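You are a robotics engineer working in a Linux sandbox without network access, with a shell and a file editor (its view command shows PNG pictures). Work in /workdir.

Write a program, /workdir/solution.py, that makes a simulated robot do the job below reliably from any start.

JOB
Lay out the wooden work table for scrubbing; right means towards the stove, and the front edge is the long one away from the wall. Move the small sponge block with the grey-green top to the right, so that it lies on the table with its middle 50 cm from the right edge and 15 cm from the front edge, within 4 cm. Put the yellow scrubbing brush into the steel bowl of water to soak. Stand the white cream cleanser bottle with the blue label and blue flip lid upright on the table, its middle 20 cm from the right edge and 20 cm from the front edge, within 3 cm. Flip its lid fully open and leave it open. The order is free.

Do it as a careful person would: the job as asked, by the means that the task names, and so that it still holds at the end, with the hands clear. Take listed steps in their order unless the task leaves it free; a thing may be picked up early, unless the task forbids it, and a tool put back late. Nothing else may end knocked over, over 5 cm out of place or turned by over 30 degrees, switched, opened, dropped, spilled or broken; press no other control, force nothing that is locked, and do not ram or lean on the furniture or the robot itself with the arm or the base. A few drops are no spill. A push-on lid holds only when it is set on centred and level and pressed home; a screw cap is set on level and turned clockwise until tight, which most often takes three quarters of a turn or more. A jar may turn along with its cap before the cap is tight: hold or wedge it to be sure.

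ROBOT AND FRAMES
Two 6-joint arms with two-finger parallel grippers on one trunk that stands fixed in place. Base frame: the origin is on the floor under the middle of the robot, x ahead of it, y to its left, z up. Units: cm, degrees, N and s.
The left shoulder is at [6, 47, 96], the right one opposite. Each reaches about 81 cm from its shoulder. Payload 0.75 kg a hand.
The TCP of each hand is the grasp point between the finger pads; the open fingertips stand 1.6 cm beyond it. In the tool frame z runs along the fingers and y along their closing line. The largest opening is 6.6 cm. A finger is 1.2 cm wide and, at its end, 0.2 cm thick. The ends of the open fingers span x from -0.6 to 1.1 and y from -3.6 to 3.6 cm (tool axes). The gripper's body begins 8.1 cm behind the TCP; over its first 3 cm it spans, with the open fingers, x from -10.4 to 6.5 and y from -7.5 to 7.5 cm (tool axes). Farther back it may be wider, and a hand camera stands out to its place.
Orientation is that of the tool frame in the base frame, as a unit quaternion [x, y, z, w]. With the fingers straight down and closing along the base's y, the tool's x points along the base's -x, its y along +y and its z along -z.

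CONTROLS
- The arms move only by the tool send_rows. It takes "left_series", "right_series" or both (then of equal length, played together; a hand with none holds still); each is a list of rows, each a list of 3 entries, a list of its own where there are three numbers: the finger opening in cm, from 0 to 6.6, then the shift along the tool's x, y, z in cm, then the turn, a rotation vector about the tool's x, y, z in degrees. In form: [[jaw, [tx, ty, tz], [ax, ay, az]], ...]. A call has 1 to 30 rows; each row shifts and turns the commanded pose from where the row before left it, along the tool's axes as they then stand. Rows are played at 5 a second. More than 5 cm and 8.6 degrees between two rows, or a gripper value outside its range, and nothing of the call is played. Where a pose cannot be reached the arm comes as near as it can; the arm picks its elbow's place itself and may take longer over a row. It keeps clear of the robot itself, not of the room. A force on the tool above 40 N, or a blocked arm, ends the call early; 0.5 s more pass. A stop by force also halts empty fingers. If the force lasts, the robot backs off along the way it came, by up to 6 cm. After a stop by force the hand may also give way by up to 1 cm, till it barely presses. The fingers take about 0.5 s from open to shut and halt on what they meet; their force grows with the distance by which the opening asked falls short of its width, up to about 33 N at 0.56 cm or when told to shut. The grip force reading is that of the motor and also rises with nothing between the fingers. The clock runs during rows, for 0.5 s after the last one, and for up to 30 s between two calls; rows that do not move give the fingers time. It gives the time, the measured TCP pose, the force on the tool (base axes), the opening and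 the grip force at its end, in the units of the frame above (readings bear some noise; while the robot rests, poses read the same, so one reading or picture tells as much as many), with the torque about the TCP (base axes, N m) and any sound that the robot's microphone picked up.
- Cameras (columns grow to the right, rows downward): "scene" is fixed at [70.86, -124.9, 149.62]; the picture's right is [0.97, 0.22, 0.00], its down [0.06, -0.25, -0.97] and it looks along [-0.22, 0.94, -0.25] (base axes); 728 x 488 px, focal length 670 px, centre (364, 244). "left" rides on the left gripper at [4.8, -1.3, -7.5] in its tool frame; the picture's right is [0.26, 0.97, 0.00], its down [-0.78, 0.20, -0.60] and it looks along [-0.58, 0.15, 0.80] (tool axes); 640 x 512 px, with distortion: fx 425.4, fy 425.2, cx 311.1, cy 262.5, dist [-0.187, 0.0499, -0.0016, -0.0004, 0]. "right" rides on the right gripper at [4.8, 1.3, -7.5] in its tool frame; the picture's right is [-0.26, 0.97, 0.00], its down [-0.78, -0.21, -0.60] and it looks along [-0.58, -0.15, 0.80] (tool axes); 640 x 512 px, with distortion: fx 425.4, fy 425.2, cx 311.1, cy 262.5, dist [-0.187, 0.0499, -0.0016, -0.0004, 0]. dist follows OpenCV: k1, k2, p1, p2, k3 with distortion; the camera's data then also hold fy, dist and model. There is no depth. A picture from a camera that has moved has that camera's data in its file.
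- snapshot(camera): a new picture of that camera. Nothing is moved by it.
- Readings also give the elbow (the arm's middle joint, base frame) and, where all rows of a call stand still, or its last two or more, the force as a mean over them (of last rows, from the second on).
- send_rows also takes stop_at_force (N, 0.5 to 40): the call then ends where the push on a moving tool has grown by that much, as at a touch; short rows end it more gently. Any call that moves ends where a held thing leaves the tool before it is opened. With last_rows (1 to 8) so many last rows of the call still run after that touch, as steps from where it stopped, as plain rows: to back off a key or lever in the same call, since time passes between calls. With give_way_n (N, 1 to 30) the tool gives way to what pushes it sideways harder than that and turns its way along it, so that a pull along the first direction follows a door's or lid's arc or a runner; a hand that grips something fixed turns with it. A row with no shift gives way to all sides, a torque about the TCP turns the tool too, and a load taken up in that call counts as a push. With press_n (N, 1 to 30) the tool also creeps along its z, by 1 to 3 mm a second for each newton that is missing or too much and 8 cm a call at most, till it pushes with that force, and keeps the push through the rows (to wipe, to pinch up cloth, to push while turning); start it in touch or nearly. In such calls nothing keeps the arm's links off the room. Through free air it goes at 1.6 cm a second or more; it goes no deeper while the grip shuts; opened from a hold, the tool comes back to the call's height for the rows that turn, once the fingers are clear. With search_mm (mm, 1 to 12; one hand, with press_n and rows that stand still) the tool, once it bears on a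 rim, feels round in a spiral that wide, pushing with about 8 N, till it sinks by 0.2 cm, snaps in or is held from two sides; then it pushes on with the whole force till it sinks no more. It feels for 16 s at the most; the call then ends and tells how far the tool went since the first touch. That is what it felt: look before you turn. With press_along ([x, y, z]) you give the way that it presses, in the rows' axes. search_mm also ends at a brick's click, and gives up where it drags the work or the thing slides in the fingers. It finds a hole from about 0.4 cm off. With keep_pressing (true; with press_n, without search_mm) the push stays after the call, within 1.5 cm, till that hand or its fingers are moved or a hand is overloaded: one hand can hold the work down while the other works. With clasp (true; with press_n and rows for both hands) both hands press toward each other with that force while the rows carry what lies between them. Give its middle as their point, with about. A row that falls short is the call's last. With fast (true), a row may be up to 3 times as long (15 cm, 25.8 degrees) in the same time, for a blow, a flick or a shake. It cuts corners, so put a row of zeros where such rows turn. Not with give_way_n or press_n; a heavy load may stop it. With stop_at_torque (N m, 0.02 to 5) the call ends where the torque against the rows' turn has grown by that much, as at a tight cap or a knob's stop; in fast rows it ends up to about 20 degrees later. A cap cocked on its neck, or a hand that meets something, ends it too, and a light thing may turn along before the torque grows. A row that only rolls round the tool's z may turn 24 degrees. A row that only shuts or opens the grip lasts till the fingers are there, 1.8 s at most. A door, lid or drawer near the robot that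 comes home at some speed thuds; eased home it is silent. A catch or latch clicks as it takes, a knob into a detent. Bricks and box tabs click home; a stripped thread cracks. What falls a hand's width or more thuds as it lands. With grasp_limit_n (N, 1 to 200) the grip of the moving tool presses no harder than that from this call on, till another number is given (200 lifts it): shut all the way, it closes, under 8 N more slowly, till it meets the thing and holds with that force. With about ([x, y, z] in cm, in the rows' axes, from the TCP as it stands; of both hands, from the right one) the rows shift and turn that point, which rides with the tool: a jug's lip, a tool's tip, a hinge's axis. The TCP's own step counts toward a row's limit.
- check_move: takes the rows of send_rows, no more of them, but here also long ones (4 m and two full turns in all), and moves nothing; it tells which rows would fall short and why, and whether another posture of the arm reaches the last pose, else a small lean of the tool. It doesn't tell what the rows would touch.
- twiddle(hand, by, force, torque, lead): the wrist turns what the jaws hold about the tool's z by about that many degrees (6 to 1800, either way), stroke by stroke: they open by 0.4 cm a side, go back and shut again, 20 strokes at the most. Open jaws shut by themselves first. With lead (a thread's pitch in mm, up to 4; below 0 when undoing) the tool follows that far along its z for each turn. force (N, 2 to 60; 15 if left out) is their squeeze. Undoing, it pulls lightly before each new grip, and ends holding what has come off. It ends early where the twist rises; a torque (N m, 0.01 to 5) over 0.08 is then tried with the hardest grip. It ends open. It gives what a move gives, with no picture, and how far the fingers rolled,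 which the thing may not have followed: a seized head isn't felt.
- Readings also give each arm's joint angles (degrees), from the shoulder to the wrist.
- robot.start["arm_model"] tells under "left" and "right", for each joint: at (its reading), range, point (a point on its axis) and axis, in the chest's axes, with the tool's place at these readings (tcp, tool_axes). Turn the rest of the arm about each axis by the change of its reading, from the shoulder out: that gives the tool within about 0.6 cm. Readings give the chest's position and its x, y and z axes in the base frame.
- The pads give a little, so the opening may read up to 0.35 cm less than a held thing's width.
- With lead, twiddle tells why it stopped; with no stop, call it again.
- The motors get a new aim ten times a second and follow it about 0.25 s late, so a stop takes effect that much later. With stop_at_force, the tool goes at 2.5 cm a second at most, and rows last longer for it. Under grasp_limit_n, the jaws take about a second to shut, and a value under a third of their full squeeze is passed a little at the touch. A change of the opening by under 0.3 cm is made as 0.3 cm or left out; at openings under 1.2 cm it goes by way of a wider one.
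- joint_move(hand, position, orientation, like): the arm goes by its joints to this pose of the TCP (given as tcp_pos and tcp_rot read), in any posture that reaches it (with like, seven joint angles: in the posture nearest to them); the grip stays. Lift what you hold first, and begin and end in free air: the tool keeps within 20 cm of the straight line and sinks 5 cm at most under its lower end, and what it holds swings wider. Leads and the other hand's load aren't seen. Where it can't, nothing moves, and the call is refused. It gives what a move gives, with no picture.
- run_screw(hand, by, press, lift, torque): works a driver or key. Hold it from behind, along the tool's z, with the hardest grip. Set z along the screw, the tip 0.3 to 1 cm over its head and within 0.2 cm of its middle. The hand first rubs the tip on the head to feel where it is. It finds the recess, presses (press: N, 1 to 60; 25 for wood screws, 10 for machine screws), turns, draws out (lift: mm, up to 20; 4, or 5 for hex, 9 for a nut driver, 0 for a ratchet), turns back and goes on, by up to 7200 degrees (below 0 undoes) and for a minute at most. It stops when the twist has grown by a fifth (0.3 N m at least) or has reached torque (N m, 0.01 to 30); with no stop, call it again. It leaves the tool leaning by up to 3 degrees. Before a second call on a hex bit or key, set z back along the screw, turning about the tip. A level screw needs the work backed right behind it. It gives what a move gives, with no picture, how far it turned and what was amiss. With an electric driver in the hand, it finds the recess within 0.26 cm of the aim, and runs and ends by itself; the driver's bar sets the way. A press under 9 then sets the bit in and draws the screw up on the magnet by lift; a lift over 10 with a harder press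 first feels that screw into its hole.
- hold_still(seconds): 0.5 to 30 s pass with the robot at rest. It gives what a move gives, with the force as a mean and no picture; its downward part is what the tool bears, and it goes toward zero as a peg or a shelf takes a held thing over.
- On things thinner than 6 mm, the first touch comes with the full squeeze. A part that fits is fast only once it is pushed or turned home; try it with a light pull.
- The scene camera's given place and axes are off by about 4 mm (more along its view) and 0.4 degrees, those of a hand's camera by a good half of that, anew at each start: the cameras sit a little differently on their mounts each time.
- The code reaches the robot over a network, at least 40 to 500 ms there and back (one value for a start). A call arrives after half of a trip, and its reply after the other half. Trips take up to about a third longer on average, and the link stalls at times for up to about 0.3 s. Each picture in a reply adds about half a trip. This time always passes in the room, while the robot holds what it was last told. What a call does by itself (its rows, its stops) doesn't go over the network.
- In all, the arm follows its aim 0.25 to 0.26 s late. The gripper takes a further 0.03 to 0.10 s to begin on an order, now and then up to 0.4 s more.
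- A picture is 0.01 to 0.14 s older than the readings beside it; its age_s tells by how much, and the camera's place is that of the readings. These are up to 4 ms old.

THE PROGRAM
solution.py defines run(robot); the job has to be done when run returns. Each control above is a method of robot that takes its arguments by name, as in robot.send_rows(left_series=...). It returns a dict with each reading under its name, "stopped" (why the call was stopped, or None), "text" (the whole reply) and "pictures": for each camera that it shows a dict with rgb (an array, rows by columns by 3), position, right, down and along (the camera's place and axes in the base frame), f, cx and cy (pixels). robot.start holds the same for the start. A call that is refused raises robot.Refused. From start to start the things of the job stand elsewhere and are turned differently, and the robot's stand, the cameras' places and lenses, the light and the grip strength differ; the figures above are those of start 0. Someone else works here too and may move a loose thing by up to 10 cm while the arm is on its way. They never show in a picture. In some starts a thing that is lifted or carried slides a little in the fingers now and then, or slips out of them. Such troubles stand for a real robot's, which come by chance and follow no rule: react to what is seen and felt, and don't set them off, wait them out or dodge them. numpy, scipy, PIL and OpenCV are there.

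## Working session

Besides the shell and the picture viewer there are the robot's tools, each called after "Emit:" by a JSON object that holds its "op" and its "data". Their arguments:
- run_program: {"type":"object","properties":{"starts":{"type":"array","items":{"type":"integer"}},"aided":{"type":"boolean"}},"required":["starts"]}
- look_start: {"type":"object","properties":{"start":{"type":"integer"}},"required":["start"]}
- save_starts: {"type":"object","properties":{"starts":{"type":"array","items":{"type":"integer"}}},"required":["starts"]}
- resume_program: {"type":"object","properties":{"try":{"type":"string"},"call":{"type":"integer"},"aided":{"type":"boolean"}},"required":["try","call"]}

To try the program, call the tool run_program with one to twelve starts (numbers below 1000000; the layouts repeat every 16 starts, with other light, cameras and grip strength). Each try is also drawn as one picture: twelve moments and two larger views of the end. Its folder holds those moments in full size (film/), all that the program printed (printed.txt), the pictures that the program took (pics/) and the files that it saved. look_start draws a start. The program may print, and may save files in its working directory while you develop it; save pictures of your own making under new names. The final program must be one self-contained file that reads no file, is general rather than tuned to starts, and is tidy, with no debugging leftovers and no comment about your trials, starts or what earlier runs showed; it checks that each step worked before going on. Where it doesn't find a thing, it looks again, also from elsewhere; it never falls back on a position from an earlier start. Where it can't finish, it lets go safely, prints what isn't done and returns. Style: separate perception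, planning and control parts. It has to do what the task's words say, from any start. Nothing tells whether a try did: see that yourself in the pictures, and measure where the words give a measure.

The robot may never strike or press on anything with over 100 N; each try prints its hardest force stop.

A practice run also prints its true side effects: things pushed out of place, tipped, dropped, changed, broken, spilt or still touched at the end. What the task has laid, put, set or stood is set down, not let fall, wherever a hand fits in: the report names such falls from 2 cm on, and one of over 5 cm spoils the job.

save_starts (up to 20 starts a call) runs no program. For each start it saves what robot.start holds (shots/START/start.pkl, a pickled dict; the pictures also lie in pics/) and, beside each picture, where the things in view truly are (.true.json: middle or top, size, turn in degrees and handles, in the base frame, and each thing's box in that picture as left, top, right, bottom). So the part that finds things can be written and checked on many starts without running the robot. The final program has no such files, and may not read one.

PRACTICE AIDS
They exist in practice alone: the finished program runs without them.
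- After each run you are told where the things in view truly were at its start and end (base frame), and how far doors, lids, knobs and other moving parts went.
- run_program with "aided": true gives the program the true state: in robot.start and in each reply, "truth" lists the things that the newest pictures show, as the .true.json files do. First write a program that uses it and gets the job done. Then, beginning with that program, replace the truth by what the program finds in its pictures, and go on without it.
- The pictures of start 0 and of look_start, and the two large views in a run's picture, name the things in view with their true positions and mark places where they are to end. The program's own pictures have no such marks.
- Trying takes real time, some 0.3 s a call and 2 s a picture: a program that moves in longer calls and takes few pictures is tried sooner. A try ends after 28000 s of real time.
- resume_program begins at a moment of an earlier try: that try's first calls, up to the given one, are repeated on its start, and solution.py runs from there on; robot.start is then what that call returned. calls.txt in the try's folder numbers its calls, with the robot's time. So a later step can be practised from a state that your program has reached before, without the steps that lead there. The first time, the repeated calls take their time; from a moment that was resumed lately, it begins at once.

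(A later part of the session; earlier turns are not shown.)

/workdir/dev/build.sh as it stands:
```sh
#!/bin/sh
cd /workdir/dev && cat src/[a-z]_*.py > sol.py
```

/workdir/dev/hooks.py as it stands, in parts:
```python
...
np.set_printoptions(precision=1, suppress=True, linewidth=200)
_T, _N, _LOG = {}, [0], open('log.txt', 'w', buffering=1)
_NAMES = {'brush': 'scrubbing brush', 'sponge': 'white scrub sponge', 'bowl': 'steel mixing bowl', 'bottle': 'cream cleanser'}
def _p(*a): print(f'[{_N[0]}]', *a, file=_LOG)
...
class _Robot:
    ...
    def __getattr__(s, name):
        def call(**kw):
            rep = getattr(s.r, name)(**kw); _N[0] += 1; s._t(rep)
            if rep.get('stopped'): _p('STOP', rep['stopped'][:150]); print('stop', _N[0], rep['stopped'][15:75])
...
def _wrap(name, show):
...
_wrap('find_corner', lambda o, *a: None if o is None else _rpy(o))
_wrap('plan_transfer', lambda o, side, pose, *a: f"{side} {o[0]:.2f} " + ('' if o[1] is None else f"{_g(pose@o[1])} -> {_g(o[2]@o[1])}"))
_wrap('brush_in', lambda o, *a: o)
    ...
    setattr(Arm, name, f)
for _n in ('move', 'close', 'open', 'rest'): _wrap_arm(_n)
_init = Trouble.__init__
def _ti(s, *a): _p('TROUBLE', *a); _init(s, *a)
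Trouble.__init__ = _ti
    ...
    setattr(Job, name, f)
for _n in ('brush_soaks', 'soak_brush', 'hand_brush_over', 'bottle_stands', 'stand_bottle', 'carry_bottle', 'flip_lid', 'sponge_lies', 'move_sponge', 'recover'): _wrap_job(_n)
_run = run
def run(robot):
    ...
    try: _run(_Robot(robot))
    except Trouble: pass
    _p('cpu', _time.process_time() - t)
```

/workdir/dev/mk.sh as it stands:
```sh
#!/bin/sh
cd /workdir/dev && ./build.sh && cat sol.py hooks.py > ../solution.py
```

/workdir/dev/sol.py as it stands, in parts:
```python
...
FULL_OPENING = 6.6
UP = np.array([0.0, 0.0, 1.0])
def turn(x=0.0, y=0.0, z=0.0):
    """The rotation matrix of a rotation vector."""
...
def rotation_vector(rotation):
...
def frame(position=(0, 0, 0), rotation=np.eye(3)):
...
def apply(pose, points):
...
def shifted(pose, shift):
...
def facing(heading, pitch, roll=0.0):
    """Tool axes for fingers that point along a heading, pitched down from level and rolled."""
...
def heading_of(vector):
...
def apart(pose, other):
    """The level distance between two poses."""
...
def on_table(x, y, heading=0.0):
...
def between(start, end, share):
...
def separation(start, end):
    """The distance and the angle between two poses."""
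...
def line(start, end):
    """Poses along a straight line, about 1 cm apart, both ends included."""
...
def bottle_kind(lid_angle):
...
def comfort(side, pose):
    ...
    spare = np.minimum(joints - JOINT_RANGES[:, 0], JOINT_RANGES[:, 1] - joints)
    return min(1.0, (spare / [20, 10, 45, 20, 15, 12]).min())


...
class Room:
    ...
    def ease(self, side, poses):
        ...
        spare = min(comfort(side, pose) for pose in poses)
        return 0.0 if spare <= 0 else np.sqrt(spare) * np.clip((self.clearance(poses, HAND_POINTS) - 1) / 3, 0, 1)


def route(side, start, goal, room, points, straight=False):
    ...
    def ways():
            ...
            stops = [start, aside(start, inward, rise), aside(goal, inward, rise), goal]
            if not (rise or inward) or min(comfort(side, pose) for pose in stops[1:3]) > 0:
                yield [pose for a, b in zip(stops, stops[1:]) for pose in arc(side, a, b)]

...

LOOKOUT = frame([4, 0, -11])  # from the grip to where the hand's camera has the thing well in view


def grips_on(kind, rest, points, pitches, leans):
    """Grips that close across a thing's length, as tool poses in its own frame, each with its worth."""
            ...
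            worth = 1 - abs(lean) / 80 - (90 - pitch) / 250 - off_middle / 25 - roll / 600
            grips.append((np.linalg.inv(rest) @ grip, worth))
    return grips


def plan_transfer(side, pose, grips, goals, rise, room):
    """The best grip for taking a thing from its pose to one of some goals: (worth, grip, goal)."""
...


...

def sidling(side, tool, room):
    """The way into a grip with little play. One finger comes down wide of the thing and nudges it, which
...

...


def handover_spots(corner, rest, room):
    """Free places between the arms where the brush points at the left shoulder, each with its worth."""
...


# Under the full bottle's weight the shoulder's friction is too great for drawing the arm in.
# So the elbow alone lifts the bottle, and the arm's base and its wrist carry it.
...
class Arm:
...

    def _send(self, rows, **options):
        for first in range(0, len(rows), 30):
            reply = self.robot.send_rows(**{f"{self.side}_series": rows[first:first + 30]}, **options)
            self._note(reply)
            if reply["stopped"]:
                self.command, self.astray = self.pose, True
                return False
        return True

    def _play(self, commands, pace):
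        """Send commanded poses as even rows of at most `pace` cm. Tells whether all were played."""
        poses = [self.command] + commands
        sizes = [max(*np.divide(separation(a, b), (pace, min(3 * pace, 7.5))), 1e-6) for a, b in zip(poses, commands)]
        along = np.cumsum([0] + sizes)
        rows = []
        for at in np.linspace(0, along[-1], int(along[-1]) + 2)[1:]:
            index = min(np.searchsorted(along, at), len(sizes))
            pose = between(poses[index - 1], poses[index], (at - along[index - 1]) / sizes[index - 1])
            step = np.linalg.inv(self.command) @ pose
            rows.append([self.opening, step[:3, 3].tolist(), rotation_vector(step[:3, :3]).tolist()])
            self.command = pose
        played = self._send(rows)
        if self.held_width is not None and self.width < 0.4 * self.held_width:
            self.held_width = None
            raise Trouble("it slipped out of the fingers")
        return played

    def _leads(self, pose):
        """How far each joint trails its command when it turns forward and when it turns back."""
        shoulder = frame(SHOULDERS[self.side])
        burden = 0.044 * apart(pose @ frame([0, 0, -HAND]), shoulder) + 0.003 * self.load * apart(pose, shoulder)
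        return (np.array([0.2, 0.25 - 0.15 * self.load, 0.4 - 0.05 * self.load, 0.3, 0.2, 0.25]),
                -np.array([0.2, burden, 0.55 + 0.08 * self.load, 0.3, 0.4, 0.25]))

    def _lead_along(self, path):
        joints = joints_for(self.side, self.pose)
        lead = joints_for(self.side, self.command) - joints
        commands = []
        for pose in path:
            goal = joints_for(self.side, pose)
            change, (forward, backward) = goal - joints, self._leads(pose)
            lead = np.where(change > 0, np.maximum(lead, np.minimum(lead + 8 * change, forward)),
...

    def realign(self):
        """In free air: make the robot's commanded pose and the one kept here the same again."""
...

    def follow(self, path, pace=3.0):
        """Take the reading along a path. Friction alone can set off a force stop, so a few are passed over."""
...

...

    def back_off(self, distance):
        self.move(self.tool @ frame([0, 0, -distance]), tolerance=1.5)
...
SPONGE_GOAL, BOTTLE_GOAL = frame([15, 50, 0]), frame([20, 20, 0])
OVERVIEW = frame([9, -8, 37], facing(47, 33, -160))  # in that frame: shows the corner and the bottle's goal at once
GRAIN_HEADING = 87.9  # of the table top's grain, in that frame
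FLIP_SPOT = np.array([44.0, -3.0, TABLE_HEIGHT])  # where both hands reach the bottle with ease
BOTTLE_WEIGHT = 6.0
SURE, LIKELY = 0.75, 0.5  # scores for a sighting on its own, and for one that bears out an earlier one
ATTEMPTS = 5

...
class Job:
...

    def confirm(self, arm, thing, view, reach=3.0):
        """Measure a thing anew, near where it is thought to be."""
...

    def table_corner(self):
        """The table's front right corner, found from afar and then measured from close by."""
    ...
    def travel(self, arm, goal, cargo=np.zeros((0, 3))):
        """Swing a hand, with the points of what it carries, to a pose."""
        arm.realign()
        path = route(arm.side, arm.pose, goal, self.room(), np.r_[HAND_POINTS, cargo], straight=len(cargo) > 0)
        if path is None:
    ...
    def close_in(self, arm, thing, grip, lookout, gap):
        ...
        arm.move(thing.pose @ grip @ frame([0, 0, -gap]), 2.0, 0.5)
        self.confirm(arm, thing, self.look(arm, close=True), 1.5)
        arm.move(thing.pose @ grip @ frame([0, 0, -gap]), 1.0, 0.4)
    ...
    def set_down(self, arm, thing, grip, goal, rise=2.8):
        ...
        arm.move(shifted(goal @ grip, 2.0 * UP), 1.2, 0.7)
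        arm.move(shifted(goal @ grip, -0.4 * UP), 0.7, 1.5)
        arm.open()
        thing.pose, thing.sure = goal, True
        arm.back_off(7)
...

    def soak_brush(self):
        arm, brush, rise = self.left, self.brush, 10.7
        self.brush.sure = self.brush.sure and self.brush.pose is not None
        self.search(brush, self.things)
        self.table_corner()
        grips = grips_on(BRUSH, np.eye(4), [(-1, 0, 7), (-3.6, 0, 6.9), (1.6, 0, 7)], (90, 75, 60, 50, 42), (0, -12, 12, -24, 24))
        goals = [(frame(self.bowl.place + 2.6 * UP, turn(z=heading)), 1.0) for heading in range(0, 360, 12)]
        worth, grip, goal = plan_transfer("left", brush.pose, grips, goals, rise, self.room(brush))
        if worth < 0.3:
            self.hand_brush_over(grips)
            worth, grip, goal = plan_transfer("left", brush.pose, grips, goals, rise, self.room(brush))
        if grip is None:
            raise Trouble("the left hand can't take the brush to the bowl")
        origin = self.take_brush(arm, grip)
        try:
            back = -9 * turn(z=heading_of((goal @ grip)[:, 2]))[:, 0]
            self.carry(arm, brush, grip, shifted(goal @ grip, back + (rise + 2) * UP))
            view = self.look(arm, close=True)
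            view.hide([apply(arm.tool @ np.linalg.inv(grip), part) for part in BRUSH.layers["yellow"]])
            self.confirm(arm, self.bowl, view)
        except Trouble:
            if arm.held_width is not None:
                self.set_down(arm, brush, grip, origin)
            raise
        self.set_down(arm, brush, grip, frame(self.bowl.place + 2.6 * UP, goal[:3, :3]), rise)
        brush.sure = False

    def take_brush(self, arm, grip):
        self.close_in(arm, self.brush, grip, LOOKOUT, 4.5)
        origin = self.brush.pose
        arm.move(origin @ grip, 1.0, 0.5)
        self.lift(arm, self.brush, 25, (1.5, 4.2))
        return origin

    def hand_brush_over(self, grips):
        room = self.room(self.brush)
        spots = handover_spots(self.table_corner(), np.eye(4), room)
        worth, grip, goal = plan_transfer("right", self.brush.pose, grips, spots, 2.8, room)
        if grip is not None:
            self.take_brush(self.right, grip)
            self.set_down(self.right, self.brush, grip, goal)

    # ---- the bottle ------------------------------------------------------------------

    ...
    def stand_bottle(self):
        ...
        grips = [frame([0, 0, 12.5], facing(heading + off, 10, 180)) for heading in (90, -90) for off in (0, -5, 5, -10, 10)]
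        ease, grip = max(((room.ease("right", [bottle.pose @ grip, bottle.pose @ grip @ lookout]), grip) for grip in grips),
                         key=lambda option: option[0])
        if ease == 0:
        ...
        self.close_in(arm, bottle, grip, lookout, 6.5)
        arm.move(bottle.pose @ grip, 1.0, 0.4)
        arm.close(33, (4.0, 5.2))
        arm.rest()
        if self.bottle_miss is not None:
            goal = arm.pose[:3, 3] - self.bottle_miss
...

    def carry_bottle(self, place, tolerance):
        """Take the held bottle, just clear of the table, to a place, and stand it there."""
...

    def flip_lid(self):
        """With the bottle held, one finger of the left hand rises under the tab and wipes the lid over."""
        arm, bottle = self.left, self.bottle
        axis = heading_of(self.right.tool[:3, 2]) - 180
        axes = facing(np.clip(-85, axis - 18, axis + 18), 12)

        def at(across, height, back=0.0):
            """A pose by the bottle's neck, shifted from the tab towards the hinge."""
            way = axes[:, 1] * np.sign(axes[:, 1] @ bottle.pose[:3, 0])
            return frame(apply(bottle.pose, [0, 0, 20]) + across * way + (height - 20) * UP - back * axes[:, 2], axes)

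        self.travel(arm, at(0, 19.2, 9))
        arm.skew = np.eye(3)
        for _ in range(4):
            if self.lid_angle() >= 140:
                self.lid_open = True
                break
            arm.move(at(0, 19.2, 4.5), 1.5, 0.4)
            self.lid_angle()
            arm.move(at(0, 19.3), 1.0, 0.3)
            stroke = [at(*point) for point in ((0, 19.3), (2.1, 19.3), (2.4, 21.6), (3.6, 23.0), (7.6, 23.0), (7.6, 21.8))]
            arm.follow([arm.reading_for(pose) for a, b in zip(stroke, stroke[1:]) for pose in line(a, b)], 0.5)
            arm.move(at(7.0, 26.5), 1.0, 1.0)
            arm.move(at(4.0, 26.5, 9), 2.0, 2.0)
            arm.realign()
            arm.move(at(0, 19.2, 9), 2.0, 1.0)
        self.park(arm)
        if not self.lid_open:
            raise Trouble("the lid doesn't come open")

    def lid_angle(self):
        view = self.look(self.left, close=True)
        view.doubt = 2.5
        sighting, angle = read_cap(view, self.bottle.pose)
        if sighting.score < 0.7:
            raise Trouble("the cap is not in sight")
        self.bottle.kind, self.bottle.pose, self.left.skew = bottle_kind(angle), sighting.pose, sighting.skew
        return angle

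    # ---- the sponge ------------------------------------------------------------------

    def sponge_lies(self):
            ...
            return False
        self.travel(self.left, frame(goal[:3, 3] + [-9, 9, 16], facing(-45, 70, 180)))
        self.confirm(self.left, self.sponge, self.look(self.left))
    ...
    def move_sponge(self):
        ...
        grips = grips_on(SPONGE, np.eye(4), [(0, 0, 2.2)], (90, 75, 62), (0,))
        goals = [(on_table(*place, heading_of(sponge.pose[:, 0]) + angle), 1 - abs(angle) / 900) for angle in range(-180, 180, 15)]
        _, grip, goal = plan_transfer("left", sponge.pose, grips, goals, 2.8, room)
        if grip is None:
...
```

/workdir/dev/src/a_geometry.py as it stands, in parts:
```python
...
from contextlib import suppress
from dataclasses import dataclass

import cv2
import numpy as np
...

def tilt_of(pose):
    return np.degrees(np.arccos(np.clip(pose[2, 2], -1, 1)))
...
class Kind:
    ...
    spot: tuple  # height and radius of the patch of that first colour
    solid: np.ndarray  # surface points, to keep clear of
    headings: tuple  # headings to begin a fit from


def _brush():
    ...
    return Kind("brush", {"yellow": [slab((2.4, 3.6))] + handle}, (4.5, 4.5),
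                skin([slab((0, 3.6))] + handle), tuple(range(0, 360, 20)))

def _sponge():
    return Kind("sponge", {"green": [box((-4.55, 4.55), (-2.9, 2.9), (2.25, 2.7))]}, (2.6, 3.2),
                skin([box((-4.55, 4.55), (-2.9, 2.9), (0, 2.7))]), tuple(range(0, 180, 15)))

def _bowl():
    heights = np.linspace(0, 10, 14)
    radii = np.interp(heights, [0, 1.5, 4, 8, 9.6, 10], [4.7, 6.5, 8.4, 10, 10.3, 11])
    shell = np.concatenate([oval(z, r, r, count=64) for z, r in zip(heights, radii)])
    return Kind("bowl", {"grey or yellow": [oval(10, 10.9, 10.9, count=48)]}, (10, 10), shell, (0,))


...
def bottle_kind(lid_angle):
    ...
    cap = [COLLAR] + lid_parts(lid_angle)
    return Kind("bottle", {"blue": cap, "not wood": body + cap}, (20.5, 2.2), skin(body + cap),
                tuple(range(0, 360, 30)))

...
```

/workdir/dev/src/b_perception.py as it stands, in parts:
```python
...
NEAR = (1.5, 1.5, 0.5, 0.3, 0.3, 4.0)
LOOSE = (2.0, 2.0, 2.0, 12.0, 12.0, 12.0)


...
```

```bash
cd /workdir/dev; cp -r src old/src_015; python3 - <<'EOF'
import re
def sub(f, a, b, n=1):
    s=open(f).read(); assert s.count(a)>=1, (f,a[:60]); assert n!=1 or s.count(a)==1, (f, a[:60], s.count(a)); open(f,'w').write(s.replace(a,b))
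A,B,C,D,E=['src/'+x for x in ('a_geometry.py','b_perception.py','c_planning.py','d_control.py','e_job.py')]
# geometry
sub(A,'''def tilt_of(pose):''','''def wrapped(angles):
    return (angles + 180) % 360 - 180


def tilt_of(pose):''')
sub(A,'''    solid: np.ndarray  # surface points, to keep clear of
    headings: tuple  # headings to begin a fit from
''','''    parts: list  # convex parts that make up all of it
    headings: tuple  # headings to begin a fit from

    @cached_property
    def solid(self):
        """Surface points, to keep clear of."""
        return skin(self.parts)
''')
sub(A,'from dataclasses import dataclass\n','from dataclasses import dataclass\nfrom functools import cached_property\n')
sub(A,'''                skin([slab((0, 3.6))] + handle), tuple''','''                [slab((0, 3.6))] + handle, tuple''')
sub(A,'''skin([box((-4.55, 4.55), (-2.9, 2.9), (0, 2.7))]), tuple''','''[box((-4.55, 4.55), (-2.9, 2.9), (0, 2.7))], tuple''')
sub(A,'''    heights = np.linspace(0, 10, 14)
    radii = np.interp(heights, [0, 1.5, 4, 8, 9.6, 10], [4.7, 6.5, 8.4, 10, 10.3, 11])
    shell = np.concatenate([oval(z, r, r, count=64) for z, r in zip(heights, radii)])
    return Kind("bowl", {"grey or yellow": [oval(10, 10.9, 10.9, count=48)]}, (10, 10), shell, (0,))
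''','''    rings = [oval(z, r, r, count=48) for z, r in ((0, 4.7), (1.5, 6.5), (4, 8.4), (8, 10), (9.6, 10.3), (10, 10.9))]
    wall = [pair[[i - 1, i, i + 47 + 48 * (i == 0), i + 48]] for pair in loft(rings) for i in range(48)]
    return Kind("bowl", {"grey or yellow": rings[-1:]}, (10, 10), wall, (0,))
''')
sub(A,'''(20.5, 2.2), skin(body + cap),
                tuple(range(0, 360, 30)))''','''(20.5, 2.2), body + cap, tuple(range(0, 360, 30)))''')
EOF
grep -n "skin" src/*.py
```

```text
src/a_geometry.py:112:def skin(parts, spacing=1.0):
src/a_geometry.py:147:        return skin(self.parts)
src/c_planning.py:46:BODY_POINTS = skin(GRIPPER_PARTS, 2.0)
src/c_planning.py:47:HAND_POINTS = np.r_[BODY_POINTS, skin(finger_parts(FULL_OPENING), 1.5)]
```

```bash
cd /workdir/dev; cp old/src_015/* src/; cat > ed.py <<'EOF'
def sub(f, a, b, n=1):
    s=open(f).read(); assert s.count(a)>=1, (f,a[:60]); assert n!=1 or s.count(a)==1, (f, a[:60], s.count(a)); open(f,'w').write(s.replace(a,b))
def cut(f, start, end, new):
    s=open(f).read(); assert s.count(start)==1,(start,s.count(start)); i=s.index(start); j=s.index(end,i) if end else len(s); open(f,'w').write(s[:i]+new+s[j:])
A,B,C,D,E=['/workdir/dev/src/'+x for x in ('a_geometry.py','b_perception.py','c_planning.py','d_control.py','e_job.py')]
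EOF
python3 - <<'EOF'
from ed import *
sub(A,'''def tilt_of(pose):''','''def wrapped(angles):
    return (angles + 180) % 360 - 180


def tilt_of(pose):''')
sub(B,'LOOSE = (2.0, 2.0, 2.0, 12.0, 12.0, 12.0)\n','')
# planning
sub(C,'''    return min(1.0, (spare / [20, 10, 45, 20, 15, 12]).min())''',
'''    off_axis = apart(pose @ frame([0, 0, -HAND]), frame(SHOULDERS[side]))
    return min(1.0, (spare / [20, 10, 45, 20, 15, 12]).min(), off_axis / 8 - 1)''')
sub(C,'np.clip((self.clearance(poses, HAND_POINTS) - 1) / 3, 0, 1)','np.clip((self.clearance(poses, HAND_POINTS) - 0.8) / 1.7, 0, 1)')
sub(C,'for pose in stops[1:3]) > 0:','for pose in stops[1:3]) > 0.15:')
sub(C,'LOOKOUT = frame([4, 0, -11])','LOOKOUT = frame([7.5, 0, -12])')
cut(C,'def plan_transfer(','def sidling(','''def placings(side, grips, goals, rise, room):
    """Each grip with the best of some goals for it to come down on from a height: (worth, grip, goal)."""
    def ease(tool):
        return room.ease(side, [tool, shifted(tool, rise * UP)])

    options = [best_of((grip_worth * goal_worth * ease(goal @ grip), grip, goal) for goal_worth, goal in goals)
               for grip_worth, grip in grips]
    return [option for option in options if option[0] > 0]


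def best_pick(side, pose, options, room):
    """The best of some placings for taking a thing up from a pose: (worth, grip, goal)."""
    return best_of((worth * room.ease(side, [pose @ grip, pose @ grip @ LOOKOUT]), grip, goal)
                   for worth, grip, goal in options)


''')
sub(C,'grips.append((np.linalg.inv(rest) @ grip, worth))','grips.append((worth, np.linalg.inv(rest) @ grip))')
sub(C,'''def grips_on(kind''','''def best_of(options):
    """The worthiest of some tuples that each begin with their worth."""
    return max(options, key=lambda option: option[0], default=(0.0, None, None))


def grips_on(kind''')
cut(C,'def handover_spots(','# Under the full bottle','''def handover_spots(corner, rest, options, room):
    """Free places between the arms for the brush, each worth as much as the left hand's best pick from there."""
    spots = []
    for depth, y in itertools.product((9, 13, 17), (-12, -6, 0, 6)):
        x = corner[0, 3] + depth
        for half in (0, 180):
            spot = on_table(x, y, heading_of([x, y] - SHOULDERS["left"][:2]) + half) @ rest
            if room.clearance([shifted(spot, 3 * UP)], BRUSH.solid) > 3.5:
                spots.append((best_pick("left", spot, options, room)[0], spot))
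    return spots


def peeking(side, view, tool, above, bowl, room, points):
    """A pose near another from which a hand, with what it holds, sees the most of the bowl's rim."""
    def worth(pose):
        in_sight = view.sample("grey or yellow", apply(tool @ np.linalg.inv(pose) @ bowl, rim[None]))[1].mean()
        return in_sight * (comfort(side, pose) > 0.1) * (room.clearance([pose], points) > 2)

    rim, heading = oval(10, 10.9, 10.9), joints_for(side, above)[0]
    poses = [frame(above[:3, 3] - back * turn(z=heading)[:, 0] + rise * UP, turn(z=swing) @ above[:3, :3])
             for back, rise, swing in itertools.product((0, 8, 16), (2, 8), (0, -25, 25))]
    return max(poses, key=lambda pose: worth(pose) - np.dot(separation(above, pose), (0.004, 0.001)))


''')
s=open(C).read().rstrip('\n')+'''


# The way of one finger's upper edge through the flip, as (towards the hinge, above the table): it leans on the
# collar, rises under the tab till it is clear of the spout, and wipes the lid over against its stop.
FLIP_RISE = ((-2.8, 19.85), (-1.0, 19.85), (-0.9, 22.9))
FLIP_WIPE = ((-0.9, 22.9), (0.6, 23.7), (2.2, 23.9), (4.6, 23.5), (4.9, 22.6))


def flip_pose(bottle, heading, across, height, back=0.0):
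    """The open hand's pose for that edge. The hand is rolled, so that the edge leads and the rest trails."""
    leftward = turn(z=heading)[:, 1]
    finger = -np.sign(leftward @ bottle[:3, 0])
    edge = apply(bottle, [0, 0, 20]) - finger * across * leftward + (height - 20) * UP
    return frame(edge, facing(heading, 12, 15 * finger)) @ frame([0.6, -finger * FULL_OPENING / 2, -back])


'''
open(C,'w').write(s)
# control
cut(D,'    def _send(self','    def _leads(','''    def _send(self, rows, **options):
        for first in range(0, len(rows), 30):
            reply = self.robot.send_rows(**{f"{self.side}_series": rows[first:first + 30]}, **options)
            self._note(reply)
            if reply["stopped"]:
                return False
        return True

    def _realign(self):
        """Make the robot's commanded pose and the one kept here the same again."""
        with suppress(self.robot.Refused):
            self._note(self.robot.joint_move(
                hand=self.side, position=self.command[:3, 3].tolist(), like=list(self.joints),
                orientation=Rotation.from_matrix(self.command[:3, :3]).as_quat().tolist()))
        self.astray = False

    def _play(self, commands, pace):
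        """Send commanded poses as even rows of at most `pace` cm. Tells whether the arm went along."""
        if self.astray:
            self._realign()
        poses = [self.command] + commands
        sizes = [max(*np.divide(separation(a, b), (pace, min(3 * pace, 7.5))), 1e-6) for a, b in zip(poses, commands)]
        along = np.cumsum([0] + sizes)
        rows = []
        for at in np.linspace(0, along[-1], int(along[-1]) + 2)[1:]:
            index = min(np.searchsorted(along, at), len(sizes))
            pose = between(poses[index - 1], poses[index], (at - along[index - 1]) / sizes[index - 1])
            step = np.linalg.inv(self.command) @ pose
            rows.append([self.opening, step[:3, 3].tolist(), rotation_vector(step[:3, :3]).tolist()])
            self.command = pose
        if not self._send(rows) or np.greater(separation(self.pose, self.command), (7, 15)).any():
            self.command, self.astray = self.pose, True
        if self.held_width is not None and self.width < 0.4 * self.held_width:
            self.held_width = None
            raise Trouble("it slipped out of the fingers")
        return not self.astray

''')
sub(D,'lead = joints_for(self.side, self.command) - joints','lead = np.clip(wrapped(joints_for(self.side, self.command) - joints), -5, 5)')
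sub(D,'change, (forward, backward) = goal - joints, self._leads(pose)','change, (forward, backward) = wrapped(goal - joints), self._leads(pose)')
cut(D,'    def realign(self):','    def follow(','')
sub(D,'''    def back_off(self''','''    def push_up(self, height):
        """Add to an upward push, bit by bit, till the reading is at a height. Tells whether it got there."""
        for _ in range(5):
            if height - self.pose[2, 3] > 0.3:
                self.follow([shifted(self.pose, min(height - self.pose[2, 3], 0.8) * UP)], 0.5)
        return height - self.pose[2, 3] < 0.6

    def back_off(self''')
# job
sub(E,'OVERVIEW = frame([9, -8, 37], facing(47, 33, -160))  # in that frame: shows the corner and the bottle\'s goal at once',
      'OVERVIEW = frame([6.2, 3.8, 43.7], facing(36, 41, 169))  # in that frame: shows the corner and the bottle\'s goal')
sub(E,'''SURE, LIKELY = 0.75, 0.5  # scores for a sighting on its own, and for one that bears out an earlier one''',
'''SURE, LIKELY, POSSIBLE = 0.75, 0.5, 0.35  # scores of sightings''')
sub(E,'''        arm.realign()
        path = route''','''        path = route''')
cut(E,'    def confirm(self','    def table_corner(','''    def confirm(self, arm, thing, view, reach=3.0, least=LIKELY, good=LIKELY):
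        """Check that a thing is near where it is thought to be; a good sighting corrects its pose."""
        sighting = fit(view, thing.kind.layers, thing.pose, NEAR, reach)
        if sighting.score < least or apart(sighting.pose, thing.pose) > 3.5:
            raise Trouble(f"the {thing.kind.name} is not where it was")
        if sighting.score > good:
            thing.pose, arm.skew = sighting.pose, sighting.skew

''')
sub(E,'self.confirm(arm, thing, self.look(arm, close=True), 1.5)','self.confirm(arm, thing, self.look(arm, close=True), 1.5, POSSIBLE, SURE)')
sub(E,'''        arm.move(shifted(goal @ grip, -0.4 * UP), 0.7, 1.5)
''','''        arm.move(shifted(goal @ grip, -0.4 * UP), 0.7, 1.5)
        arm.rest()
''')
cut(E,'    def soak_brush(self','    # ---- the bottle','''    def soak_brush(self):
        arm, brush, bowl = self.left, self.brush, self.bowl
        self.search(brush, self.things)
        self.table_corner()
        room = self.room(brush)
        grips = grips_on(BRUSH, np.eye(4), [(-1, 0, 7), (-3.6, 0, 6.9), (1.6, 0, 7)], (90, 75, 60, 50, 42), (0, -12, 12, -24, 24))
        goals = [(1.0, frame(bowl.place + SOAKING_HEIGHT * UP, turn(z=heading))) for heading in range(0, 360, 12)]
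        options = placings("left", grips, goals, OVER_RIM, room)
        if best_pick("left", brush.pose, options, room)[0] < 0.25:
            self.hand_brush_over(grips, options, room)
        _, grip, goal = best_pick("left", brush.pose, options, room)
        if grip is None:
            raise Trouble("the left hand can't take the brush to the bowl")
        origin = self.take_brush(arm, grip)
        if self.bowl_stayed(grip, shifted(goal @ grip, OVER_RIM * UP)):
            self.set_down(arm, brush, grip, goal, OVER_RIM)
            brush.sure = False
        else:
            self.set_down(arm, brush, grip, origin)
            raise Trouble("the bowl is not where it was")

    def take_brush(self, arm, grip):
        self.close_in(arm, self.brush, grip, LOOKOUT, 4.5)
        origin = self.brush.pose
        arm.move(origin @ grip, 1.0, 0.5)
        self.lift(arm, self.brush, 25, (1.5, 4.2))
        return origin

    def hand_brush_over(self, grips, options, room):
        """The right hand puts the brush where the left one can take it well."""
        spots = handover_spots(self.table_corner(), np.eye(4), options, room)
        _, grip, spot = best_pick("right", self.brush.pose, placings("right", grips, spots, 2.8, room), room)
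        if grip is not None:
            self.take_brush(self.right, grip)
            self.set_down(self.right, self.brush, grip, spot)

    def bowl_stayed(self, grip, above):
        """Carry the brush near to a pose above the bowl, and look past it at the rim."""
        def look_past():
            view = self.look(arm, close=True)
            view.hide([apply(arm.tool, cargo)])
            return view

        arm, cargo = self.left, apply(np.linalg.inv(grip), BRUSH.solid)
        self.carry(arm, self.brush, grip, peeking(
            "left", look_past(), arm.tool, above, self.bowl.pose, self.room(), np.r_[HAND_POINTS, cargo]))
        view = look_past()
        view.doubt = 2.0
        sighting = fit(view, BOWL.layers, self.bowl.pose, NEAR)
        return sighting.score > POSSIBLE and apart(sighting.pose, self.bowl.pose) < 2.5

''')
sub(E,'BOTTLE_WEIGHT = 6.0\n','BOTTLE_WEIGHT = 6.0\nSOAKING_HEIGHT, OVER_RIM = 3.3, 10.0  # where the brush rests in the bowl, and how far above that it clears the rim\n')
sub(E,'''        ease, grip = max(((room.ease("right", [bottle.pose @ grip, bottle.pose @ grip @ lookout]), grip) for grip in grips),
                         key=lambda option: option[0])''','''        ease, grip = best_of((room.ease("right", [bottle.pose @ grip, bottle.pose @ grip @ lookout]), grip) for grip in grips)''')
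sub(E,'''        arm.move(bottle.pose @ grip, 1.0, 0.4)
        arm.close(33, (4.0, 5.2))
        arm.rest()
        if self''','''        arm.move(bottle.pose @ grip, 1.0, 0.4)
        self.grip_bottle()
        if self''')
sub(E,'''    def carry_bottle(self''','''    def grip_bottle(self):
        self.right.close(33, (4.0, 5.2))
        self.right.rest()

    def carry_bottle(self''')
cut(E,'    def flip_lid(self','    # ---- the sponge','''    def flip_lid(self):
        """With the bottle held, one finger of the left hand rises under the tab and wipes the lid over."""
        def at(across, height, back=0.0):
            return flip_pose(self.bottle.pose, heading, across, height, back)

        def stroke(points, lean=0.0):
            poses = [arm.reading_for(at(across + lean * (index > 0), height)) for index, (across, height) in enumerate(points)]
            arm.follow([pose for a, b in zip(poses, poses[1:]) for pose in line(a, b)], 0.5)
            return poses[-1][2, 3]

        arm, upright = self.left, self.right.pose
        opposite = heading_of(self.right.tool[:3, 2]) - 180
        heading = np.clip(-85, opposite - 18, opposite + 18)
        self.travel(arm, at(*FLIP_RISE[0], 9))
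        arm.skew = np.eye(3)
        for lean in (0.0, 0.3, 0.6, 0.0):
            if self.lid_is_open():
                break
            arm.move(at(*FLIP_RISE[0], 4.5), 1.5, 0.4)
            self.lid_is_open()
            arm.move(at(*FLIP_RISE[0]), 1.0, 0.3)
            if arm.push_up(stroke(FLIP_RISE, lean)):
                stroke(FLIP_WIPE)
                arm.move(at(4.0, 27.5), 1.0, 1.0)
            arm.back_off(9)
            arm.move(at(*FLIP_RISE[0], 9), 2.0, 1.0)
            self.right.open()  # lets the bottle right itself
            self.right.settle(upright, 0.3)
            self.grip_bottle()
        else:
            self.lid_is_open()
        self.park(arm)
        if not self.lid_open:
            raise Trouble("the lid doesn't come open")

    def lid_is_open(self):
        """Measure the held bottle's cap and its lid from the left hand."""
        view = self.look(self.left, close=True)
        view.doubt = 2.5
        sighting, angle = read_cap(view, self.bottle.pose)
        if sighting.score < 0.7:
            raise Trouble("the cap is not in sight")
        pads = self.right.tool[:3, 1] * np.sign(self.right.tool[:3, 1] @ sighting.pose[:3, 0])
        cap = frame(apply(sighting.pose, [0, 0, 20]), turn(z=heading_of(pads)))
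        self.bottle.kind, self.bottle.pose, self.left.skew = bottle_kind(angle), shifted(cap, -20 * UP), sighting.skew
        self.lid_open = angle >= 140
        return self.lid_open

''')
sub(E,'frame(goal[:3, 3] + [-9, 9, 16], facing(-45, 70, 180))','frame(goal[:3, 3] + 2.2 * UP, facing(-45, 75)) @ LOOKOUT')
sub(E,'''        goals = [(on_table(*place, heading_of(sponge.pose[:, 0]) + angle), 1 - abs(angle) / 900) for angle in range(-180, 180, 15)]
        _, grip, goal = plan_transfer("left", sponge.pose, grips, goals, 2.8, room)''','''        goals = [(1 - abs(angle) / 900, on_table(*place, heading_of(sponge.pose[:, 0]) + angle)) for angle in range(-180, 180, 15)]
        _, grip, goal = best_pick("left", sponge.pose, placings("left", grips, goals, 2.8, room), room)''')
EOF
./build.sh
cat > tplan.py <<'EOF'
from sol import *
import time,sys
np.set_printoptions(precision=1, suppress=True, linewidth=200)
L="0 (33,-8,-24;54,-2;68,26) 1 (32,-23,17;50,1;60,29) 2 (31,-13,72;47,0;59,22) 3 (49,-20,-113;51,-6;70,20) 4 (40,-14,41;52,-7;66,24) 5 (47,-24,141;50,-2;53,24) 6 (33,-11,-79;52,2;70,21) 7 (39,-22,-155;52,-1;57,30) 8 (37,-15,-116;49,0;57,20) 9 (31,-24,5;47,-1;62,28) 10 (35,-14,-120;56,-4;68,19) 11 (34,-4,-169;49,0;52,19) 12 (54,-16,179;56,-5;61,16) 13 (39,-15,36;54,0;65,23) 14 (36,-3,-27;54,-1;53,22) 15 (50,-20,59;52,-3;66,21)"
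import re
from util import load
def g(T): return f"at {T[:3,3]} h{heading_of(T[:,2]):.0f} p{np.degrees(np.arcsin(-T[2,2])):.0f} camup {T[2,0]:.1f}"
lay={}
for s,body in re.findall(r'(\d+) \(([^)]*)\)',L):
    br,bo,bw=[[float(x) for x in p.split(',')] for p in body.split(';')]
    d,t=load(int(s)); sp=t['white scrub sponge']['centre'] if 'white scrub sponge' in t else [41,48.5]
    lay[int(s)]=(on_table(*br),on_table(*bo),on_table(*bw),on_table(*sp[:2],85),on_table(sp[0]-17,sp[1]-86))
if __name__=='__main__':
  for s,(brush,bottle,bowl,sponge,corner) in lay.items():
    t0=time.time()
    room=Room([apply(bottle,BOTTLE.solid),apply(bowl,BOWL.solid),apply(sponge,SPONGE.solid)])
    grips = grips_on(BRUSH, np.eye(4), [(-1, 0, 7), (-3.6, 0, 6.9), (1.6, 0, 7)], (90, 75, 60, 50, 42), (0, -12, 12, -24, 24))
    goals = [(1.0, frame(bowl[:3,3] + SOAKING_HEIGHT * UP, turn(z=h))) for h in range(0, 360, 12)]
    options = placings("left", grips, goals, OVER_RIM, room); t1=time.time()
    w,grip,goal=best_pick('left',brush,options,room)
    out=f'{s} corner {corner[:2,3]} grips {len(grips)} opts {len(options)} best {max(o[0] for o in options):.2f} direct {w:.2f}'
    if w<0.25:
        spots=handover_spots(corner,np.eye(4),options,room)
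        w,gr,spot=best_pick('right',brush,placings('right',grips,spots,2.8,room),room)
        out+=f' | right {w:.2f}'
        if gr is not None:
            out+=f' {g(brush@gr)} -> {g(spot@gr)}'; brush=spot
            w,grip,goal=best_pick('left',brush,options,room)
    print(out,f'({t1-t0:.0f}s {time.time()-t1:.0f}s)')
    if grip is not None: print(f'     left {w:.2f} {g(brush@grip)} -> {g(goal@grip)} clear {room.clearance([goal@grip],HAND_POINTS):.1f} comf {comfort("left",goal@grip):.2f} {comfort("left",shifted(goal@grip,10*UP)):.2f} pickcomf {comfort("left",brush@grip):.2f}')
EOF
python3 tplan.py
```

```text
0 corner [ 24.  -37.5] grips 254 opts 53 best 0.37 direct 0.36 (2s 0s)
     left 0.36 at [29.7 -6.5 96.9] h-24 p50 camup -0.6 -> at [ 64.5  26.7 100.2] h-12 p50 camup -0.6 clear 1.9 comf 1.00 0.56 pickcomf 1.00
1 corner [ 24.  -37.5] grips 254 opts 174 best 0.80 direct 0.00 | right 0.77 at [ 31.  -23.3  97. ] h17 p90 camup -0.0 -> at [33.5 -6.9 97. ] h117 p90 camup -0.0 (3s 2s)
     left 0.80 at [33.5 -6.9 97. ] h-63 p50 camup -0.6 -> at [ 60.9  28.6 100.3] h-24 p50 camup -0.6 clear 2.5 comf 1.00 0.92 pickcomf 1.00
2 corner [ 24.  -37.5] grips 254 opts 164 best 0.74 direct 0.51 (2s 0s)
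     left 0.51 at [ 30.7 -14.   97. ] h-94 p49 camup -0.6 -> at [ 59.8  21.4 100.3] h-22 p49 camup -0.6 clear 2.6 comf 1.00 0.84 pickcomf 0.66
3 corner [ 29.  -42.5] grips 254 opts 7 best 0.24 direct 0.00 | right 0.08 at [ 49.4 -19.1  97. ] h67 p60 camup -0.5 -> at [ 37.5 -11.1  97. ] h118 p60 camup -0.5 (1s 1s)
     left 0.09 at [36.3 -8.8 96.9] h-62 p42 camup -0.7 -> at [ 66.7  21.5 100.2] h-24 p42 camup -0.7 clear 1.3 comf 0.92 0.47 pickcomf 0.99
4 corner [ 29.  -42.5] grips 254 opts 74 best 0.40 direct 0.00 | right 0.34 at [ 39.2 -14.7  97. ] h41 p75 camup -0.3 -> at [ 37.5 -11.1  97. ] h-62 p75 camup -0.3 (1s 1s)
     left 0.40 at [36.3 -8.8 96.9] h-62 p50 camup -0.6 -> at [ 62.5  24.7 100.2] h-12 p50 camup -0.6 clear 1.9 comf 1.00 0.67 pickcomf 0.99
5 corner [ 24.  -37.5] grips 254 opts 208 best 0.88 direct 0.00 | right 0.83 at [ 47.8 -24.6  97. ] h-39 p75 camup -0.3 -> at [32.5 -5.1 97. ] h117 p75 camup -0.3 (2s 3s)
     left 0.88 at [32.5 -5.1 97. ] h-63 p60 camup -0.5 -> at [ 52.3  24.7 100.3] h-48 p60 camup -0.5 clear 3.2 comf 1.00 1.00 pickcomf 1.00
6 corner [ 29.  -37.5] grips 254 opts 9 best 0.26 direct 0.26 (1s 0s)
     left 0.26 at [32.3 -7.5 96.9] h-79 p42 camup 0.7 -> at [ 66.5  21.7 100.2] h-12 p42 camup 0.7 clear 2.4 comf 0.92 0.47 pickcomf 1.00
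7 corner [ 24.  -37.5] grips 254 opts 204 best 0.87 direct 0.00 | right 0.82 at [ 39.9 -21.6  97. ] h25 p75 camup -0.3 -> at [32.5 -5.1 97. ] h117 p75 camup -0.3 (3s 4s)
     left 0.87 at [32.5 -5.1 97. ] h-63 p60 camup -0.5 -> at [ 56.1  30.4 100.3] h-24 p60 camup -0.5 clear 3.1 comf 1.00 0.99 pickcomf 1.00
8 corner [ 24.  -37.5] grips 254 opts 168 best 0.78 direct 0.00 | right 0.74 at [ 37.4 -14.1  97. ] h64 p90 camup -0.0 -> at [33.5 -6.9 97. ] h-63 p90 camup -0.0 (3s 3s)
     left 0.78 at [33.5 -6.9 97. ] h-63 p50 camup -0.6 -> at [ 57.9  19.6 100.3] h-24 p50 camup -0.6 clear 2.5 comf 1.00 0.86 pickcomf 1.00
9 corner [ 24.  -37.5] grips 254 opts 146 best 0.72 direct 0.00 | right 0.68 at [ 30.  -24.1  97. ] h5 p90 camup -0.0 -> at [33.5 -6.9 97. ] h117 p90 camup -0.0 (2s 2s)
     left 0.72 at [33.5 -6.9 97. ] h-63 p50 camup -0.6 -> at [ 62.9  27.6 100.3] h-24 p50 camup -0.6 clear 2.5 comf 1.00 0.73 pickcomf 1.00
10 corner [ 29.  -42.5] grips 254 opts 17 best 0.29 direct 0.04 | right 0.22 at [ 35.5 -13.1  97. ] h60 p90 camup -0.0 -> at [ 37.5 -11.1  97. ] h118 p90 camup -0.0 (1s 2s)
     left 0.22 at [36.3 -8.8 96.9] h-62 p50 camup -0.6 -> at [ 64.7  20.5 100.2] h-24 p50 camup -0.6 clear 1.9 comf 0.81 0.22 pickcomf 0.99
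11 corner [ 24.  -37.5] grips 254 opts 204 best 0.87 direct 0.58 (2s 0s)
     left 0.58 at [35.  -3.8 97. ] h-9 p58 camup -0.5 -> at [ 53.   18.8 100.3] h-32 p58 camup -0.5 clear 3.0 comf 1.00 0.91 pickcomf 0.77
12 corner [ 29.  -42.5] grips 254 opts 84 best 0.45 direct 0.00 | right 0.35 at [ 52.4 -16.   97. ] h-1 p60 camup -0.5 -> at [38.8 -7.4 97. ] h121 p60 camup -0.5 (1s 2s)
     left 0.45 at [36.1 -2.9 96.9] h-59 p60 camup -0.5 -> at [ 57.7  17.5 100.2] h-24 p60 camup -0.5 clear 2.6 comf 0.91 0.34 pickcomf 1.00
13 corner [ 24.  -37.5] grips 254 opts 76 best 0.41 direct 0.00 | right 0.41 at [ 38.2 -15.6  97. ] h36 p90 camup -0.0 -> at [ 32.6 -11.1  97. ] h-65 p90 camup -0.0 (1s 2s)
     left 0.41 at [31.5 -8.7 96.9] h-65 p50 camup -0.6 -> at [ 61.7  24.5 100.2] h-24 p50 camup -0.6 clear 1.9 comf 1.00 0.75 pickcomf 1.00
14 corner [ 24.  -37.5] grips 254 opts 206 best 0.88 direct 0.88 (2s 0s)
     left 0.88 at [35.1 -2.5 97. ] h-27 p60 camup -0.5 -> at [ 52.2  22.6 100.3] h-36 p60 camup -0.5 clear 3.2 comf 1.00 1.00 pickcomf 1.00
15 corner [ 24.  -42.5] grips 254 opts 53 best 0.37 direct 0.00 | right 0.34 at [ 49.5 -20.9  97. ] h59 p75 camup -0.3 -> at [ 32.6 -11.1  97. ] h-65 p75 camup -0.3 (1s 2s)
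     left 0.37 at [31.5 -8.7 96.9] h-65 p50 camup -0.6 -> at [ 62.7  22.5 100.2] h-24 p50 camup -0.6 clear 1.9 comf 1.00 0.58 pickcomf 1.00
```

```bash
cd /workdir/dev; python3 - <<'EOF'
from ed import *
cut(C,'def best_pick(','def sidling(','''def best_pick(side, pose, options, room):
    """The best of some placings for taking a thing up from a pose, with no long roll between: (worth, grip, goal)."""
    return best_of((worth * room.ease(side, [pose @ grip, pose @ grip @ LOOKOUT]), grip, goal)
                   for worth, grip, goal in options
                   if abs(joints_for(side, pose @ grip)[5] - joints_for(side, goal @ grip)[5]) < 180)


''')
sub(C,'for half in (0, 180):\n            spot = on_table(x, y, heading_of([x, y] - SHOULDERS["left"][:2]) + half) @ rest','for off in (0, -18, 18, 180, 162, 198):\n            spot = on_table(x, y, heading_of([x, y] - SHOULDERS["left"][:2]) + off) @ rest')
sub(C,'(-12, -6, 0, 6)','(-10, -3, 4)')
sub(E,'''        if best_pick("left", brush.pose, options, room)[0] < 0.25:
            self.hand_brush_over(grips, options, room)
''','''        spots = handover_spots(self.table_corner(), np.eye(4), options, room)
        if best_pick("left", brush.pose, options, room)[0] < 0.55 * best_of(spots)[0]:
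            self.hand_brush_over(grips, spots, room)
''')
sub(E,'''    def hand_brush_over(self, grips, options, room):
        """The right hand puts the brush where the left one can take it well."""
        spots = handover_spots(self.table_corner(), np.eye(4), options, room)
''','''    def hand_brush_over(self, grips, spots, room):
        """The right hand puts the brush where the left one can take it well."""
''')
s=open('tplan.py').read().replace("""    if w<0.25:
        spots=handover_spots(corner,np.eye(4),options,room)
""","""    spots=handover_spots(corner,np.eye(4),options,room)
    if w<0.55*best_of(spots)[0]:
""")
open('tplan.py','w').write(s)
h=open('hooks.py').read()
h=h.replace("""_wrap('plan_transfer', lambda o, side, pose, *a:""","""_wrap('peeking', lambda o, side, view, tool, above, *a: f"{o[:3,3]-above[:3,3]} {separation(o,above)[1]:.0f}")
_bp = best_pick
_hs = handover_spots
def handover_spots(*a):
    global best_pick
    w, best_pick = best_pick, _bp
    try: return _hs(*a)
    finally: best_pick = w
_wrap('best_pick', lambda o, side, pose, *a:""")
h=h.replace("for _n in ('move', 'close', 'open', 'rest')","for _n in ('move', 'close', 'open', 'rest', 'push_up', '_realign')")
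h=h.replace("def _ti(s, *a): _p('TROUBLE', *a); _init(s, *a)","""_TR = [0]
class _Cut(Exception): pass
def _ti(s, *a):
    _p('TROUBLE', *a); _init(s, *a); _TR[0] += 1
    if _TR[0] > _MAXT: raise _Cut()""")
h=h.replace("_T, _N, _LOG =","_MAXT, _MAXN = 3, 330\n_T, _N, _LOG =")
h=h.replace("            rep = getattr(s.r, name)(**kw);","            if _N[0] > _MAXN: raise _Cut()\n            rep = getattr(s.r, name)(**kw);")
h=h.replace("    except Trouble: pass\n","    except _Cut: print('CUT OFF at call', _N[0])\n")
h=h.replace("'hand_brush_over',","'hand_brush_over', 'bowl_stayed', 'lid_is_open',")
open('hooks.py','w').write(h)
EOF
./mk.sh; python3 tplan.py
```

```text
0 corner [ 24.  -37.5] grips 254 opts 53 best 0.37 direct 0.36 (1s 1s)
     left 0.36 at [29.7 -6.5 96.9] h-24 p50 camup -0.6 -> at [ 64.5  26.7 100.2] h-12 p50 camup -0.6 clear 1.9 comf 1.00 0.56 pickcomf 1.00
1 corner [ 24.  -37.5] grips 254 opts 174 best 0.80 direct 0.00 | right 0.78 at [ 31.  -23.3  97. ] h17 p90 camup -0.0 -> at [ 33.4 -10.9  97. ] h115 p90 camup -0.0 (2s 7s)
     left 0.78 at [ 33.4 -10.9  97. ] h-65 p50 camup -0.6 -> at [ 60.9  28.6 100.3] h-24 p50 camup -0.6 clear 2.5 comf 1.00 0.92 pickcomf 0.94
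2 corner [ 24.  -37.5] grips 254 opts 164 best 0.74 direct 0.51 (4s 4s)
     left 0.51 at [ 30.7 -14.   97. ] h-94 p49 camup -0.6 -> at [ 59.8  21.4 100.3] h-22 p49 camup -0.6 clear 2.6 comf 1.00 0.84 pickcomf 0.66
3 corner [ 29.  -42.5] grips 254 opts 7 best 0.24 direct 0.00 | right 0.18 at [ 49.4 -19.1  97. ] h47 p58 camup -0.5 -> at [37.3 -9.3 97. ] h118 p58 camup -0.5 (2s 2s)
     left 0.24 at [35.4 -7.6 96.9] h-43 p42 camup 0.7 -> at [ 66.5  20.7 100.2] h-12 p42 camup 0.7 clear 2.4 comf 0.88 0.41 pickcomf 1.00
4 corner [ 29.  -42.5] grips 254 opts 74 best 0.40 direct 0.00 | right 0.35 at [ 39.2 -14.7  97. ] h41 p75 camup -0.3 -> at [37.3 -9.3 97. ] h-43 p75 camup -0.3 (1s 3s)
     left 0.40 at [35.4 -7.6 96.9] h-43 p50 camup -0.6 -> at [ 62.5  24.7 100.2] h-12 p50 camup -0.6 clear 1.9 comf 1.00 0.67 pickcomf 1.00
5 corner [ 24.  -37.5] grips 254 opts 208 best 0.88 direct 0.00 | right 0.80 at [ 47.8 -24.6  97. ] h-39 p75 camup -0.3 -> at [32.8 -2.  97. ] h100 p75 camup -0.3 (4s 10s)
     left 0.88 at [32.8 -2.  97. ] h-80 p60 camup -0.5 -> at [ 52.3  24.7 100.3] h-48 p60 camup -0.5 clear 3.2 comf 1.00 1.00 pickcomf 1.00
6 corner [ 29.  -37.5] grips 254 opts 9 best 0.26 direct 0.14 | right 0.24 at [ 32.8 -10.   97. ] h101 p90 camup -0.0 -> at [37.3 -9.3 97. ] h137 p90 camup -0.0 (1s 4s)
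     left 0.26 at [35.4 -7.6 96.9] h-43 p42 camup 0.7 -> at [ 66.5  21.7 100.2] h-12 p42 camup 0.7 clear 2.4 comf 0.92 0.47 pickcomf 1.00
7 corner [ 24.  -37.5] grips 254 opts 204 best 0.87 direct 0.00 | right 0.81 at [ 39.9 -21.6  97. ] h25 p90 camup -0.0 -> at [ 33.4 -10.9  97. ] h-65 p90 camup -0.0 (3s 13s)
     left 0.81 at [ 33.4 -10.9  97. ] h-65 p50 camup -0.6 -> at [ 57.9  29.6 100.3] h-24 p50 camup -0.6 clear 2.5 comf 1.00 1.00 pickcomf 0.94
8 corner [ 24.  -37.5] grips 254 opts 168 best 0.78 direct 0.00 | right 0.75 at [ 37.4 -14.1  97. ] h64 p90 camup -0.0 -> at [ 33.4 -10.9  97. ] h-65 p90 camup -0.0 (4s 10s)
     left 0.75 at [ 33.4 -10.9  97. ] h-65 p50 camup -0.6 -> at [ 57.9  19.6 100.3] h-24 p50 camup -0.6 clear 2.5 comf 1.00 0.86 pickcomf 0.94
9 corner [ 24.  -37.5] grips 254 opts 146 best 0.72 direct 0.00 | right 0.70 at [ 30.  -24.1  97. ] h5 p90 camup -0.0 -> at [ 33.4 -10.9  97. ] h115 p90 camup -0.0 (3s 9s)
     left 0.70 at [ 33.4 -10.9  97. ] h-65 p50 camup -0.6 -> at [ 62.9  27.6 100.3] h-24 p50 camup -0.6 clear 2.5 comf 1.00 0.73 pickcomf 0.94
10 corner [ 29.  -42.5] grips 254 opts 17 best 0.29 direct 0.04 | right 0.27 at [ 35.5 -13.1  97. ] h60 p75 camup -0.3 -> at [37.8 -9.  97. ] h101 p75 camup -0.3 (2s 8s)
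     left 0.29 at [37.3 -6.5 96.9] h-79 p42 camup 0.7 -> at [ 65.1  21.1 100.2] h-36 p42 camup 0.7 clear 2.4 comf 1.00 0.58 pickcomf 1.00
11 corner [ 24.  -37.5] grips 254 opts 204 best 0.87 direct 0.58 (3s 3s)
     left 0.58 at [35.  -3.8 97. ] h-9 p58 camup -0.5 -> at [ 53.   18.8 100.3] h-32 p58 camup -0.5 clear 3.0 comf 1.00 0.91 pickcomf 0.77
12 corner [ 29.  -42.5] grips 254 opts 84 best 0.45 direct 0.00 | right 0.35 at [ 52.4 -16.   97. ] h-1 p60 camup -0.5 -> at [38.4 -4.5 97. ] h105 p60 camup -0.5 (2s 9s)
     left 0.45 at [37.1  0.5 96.9] h-75 p60 camup -0.5 -> at [ 57.7  17.5 100.2] h-24 p60 camup -0.5 clear 2.6 comf 0.91 0.34 pickcomf 1.00
13 corner [ 24.  -37.5] grips 254 opts 76 best 0.41 direct 0.00 | right 0.41 at [ 38.2 -15.6  97. ] h36 p90 camup -0.0 -> at [32.6 -9.1 97. ] h-65 p90 camup -0.0 (2s 9s)
     left 0.41 at [31.5 -6.7 96.9] h-65 p50 camup -0.6 -> at [ 61.7  24.5 100.2] h-24 p50 camup -0.6 clear 1.9 comf 1.00 0.75 pickcomf 1.00
14 corner [ 24.  -37.5] grips 254 opts 206 best 0.88 direct 0.88 (3s 6s)
     left 0.88 at [35.1 -2.5 97. ] h-27 p60 camup -0.5 -> at [ 52.2  22.6 100.3] h-36 p60 camup -0.5 clear 3.2 comf 1.00 1.00 pickcomf 1.00
15 corner [ 24.  -42.5] grips 254 opts 53 best 0.37 direct 0.00 | right 0.34 at [ 49.5 -20.9  97. ] h59 p75 camup -0.3 -> at [32.3 -9.3 97. ] h-47 p75 camup -0.3 (2s 12s)
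     left 0.37 at [30.5 -7.4 96.9] h-47 p50 camup -0.6 -> at [ 62.7  22.5 100.2] h-24 p50 camup -0.6 clear 1.9 comf 1.00 0.58 pickcomf 1.00
```

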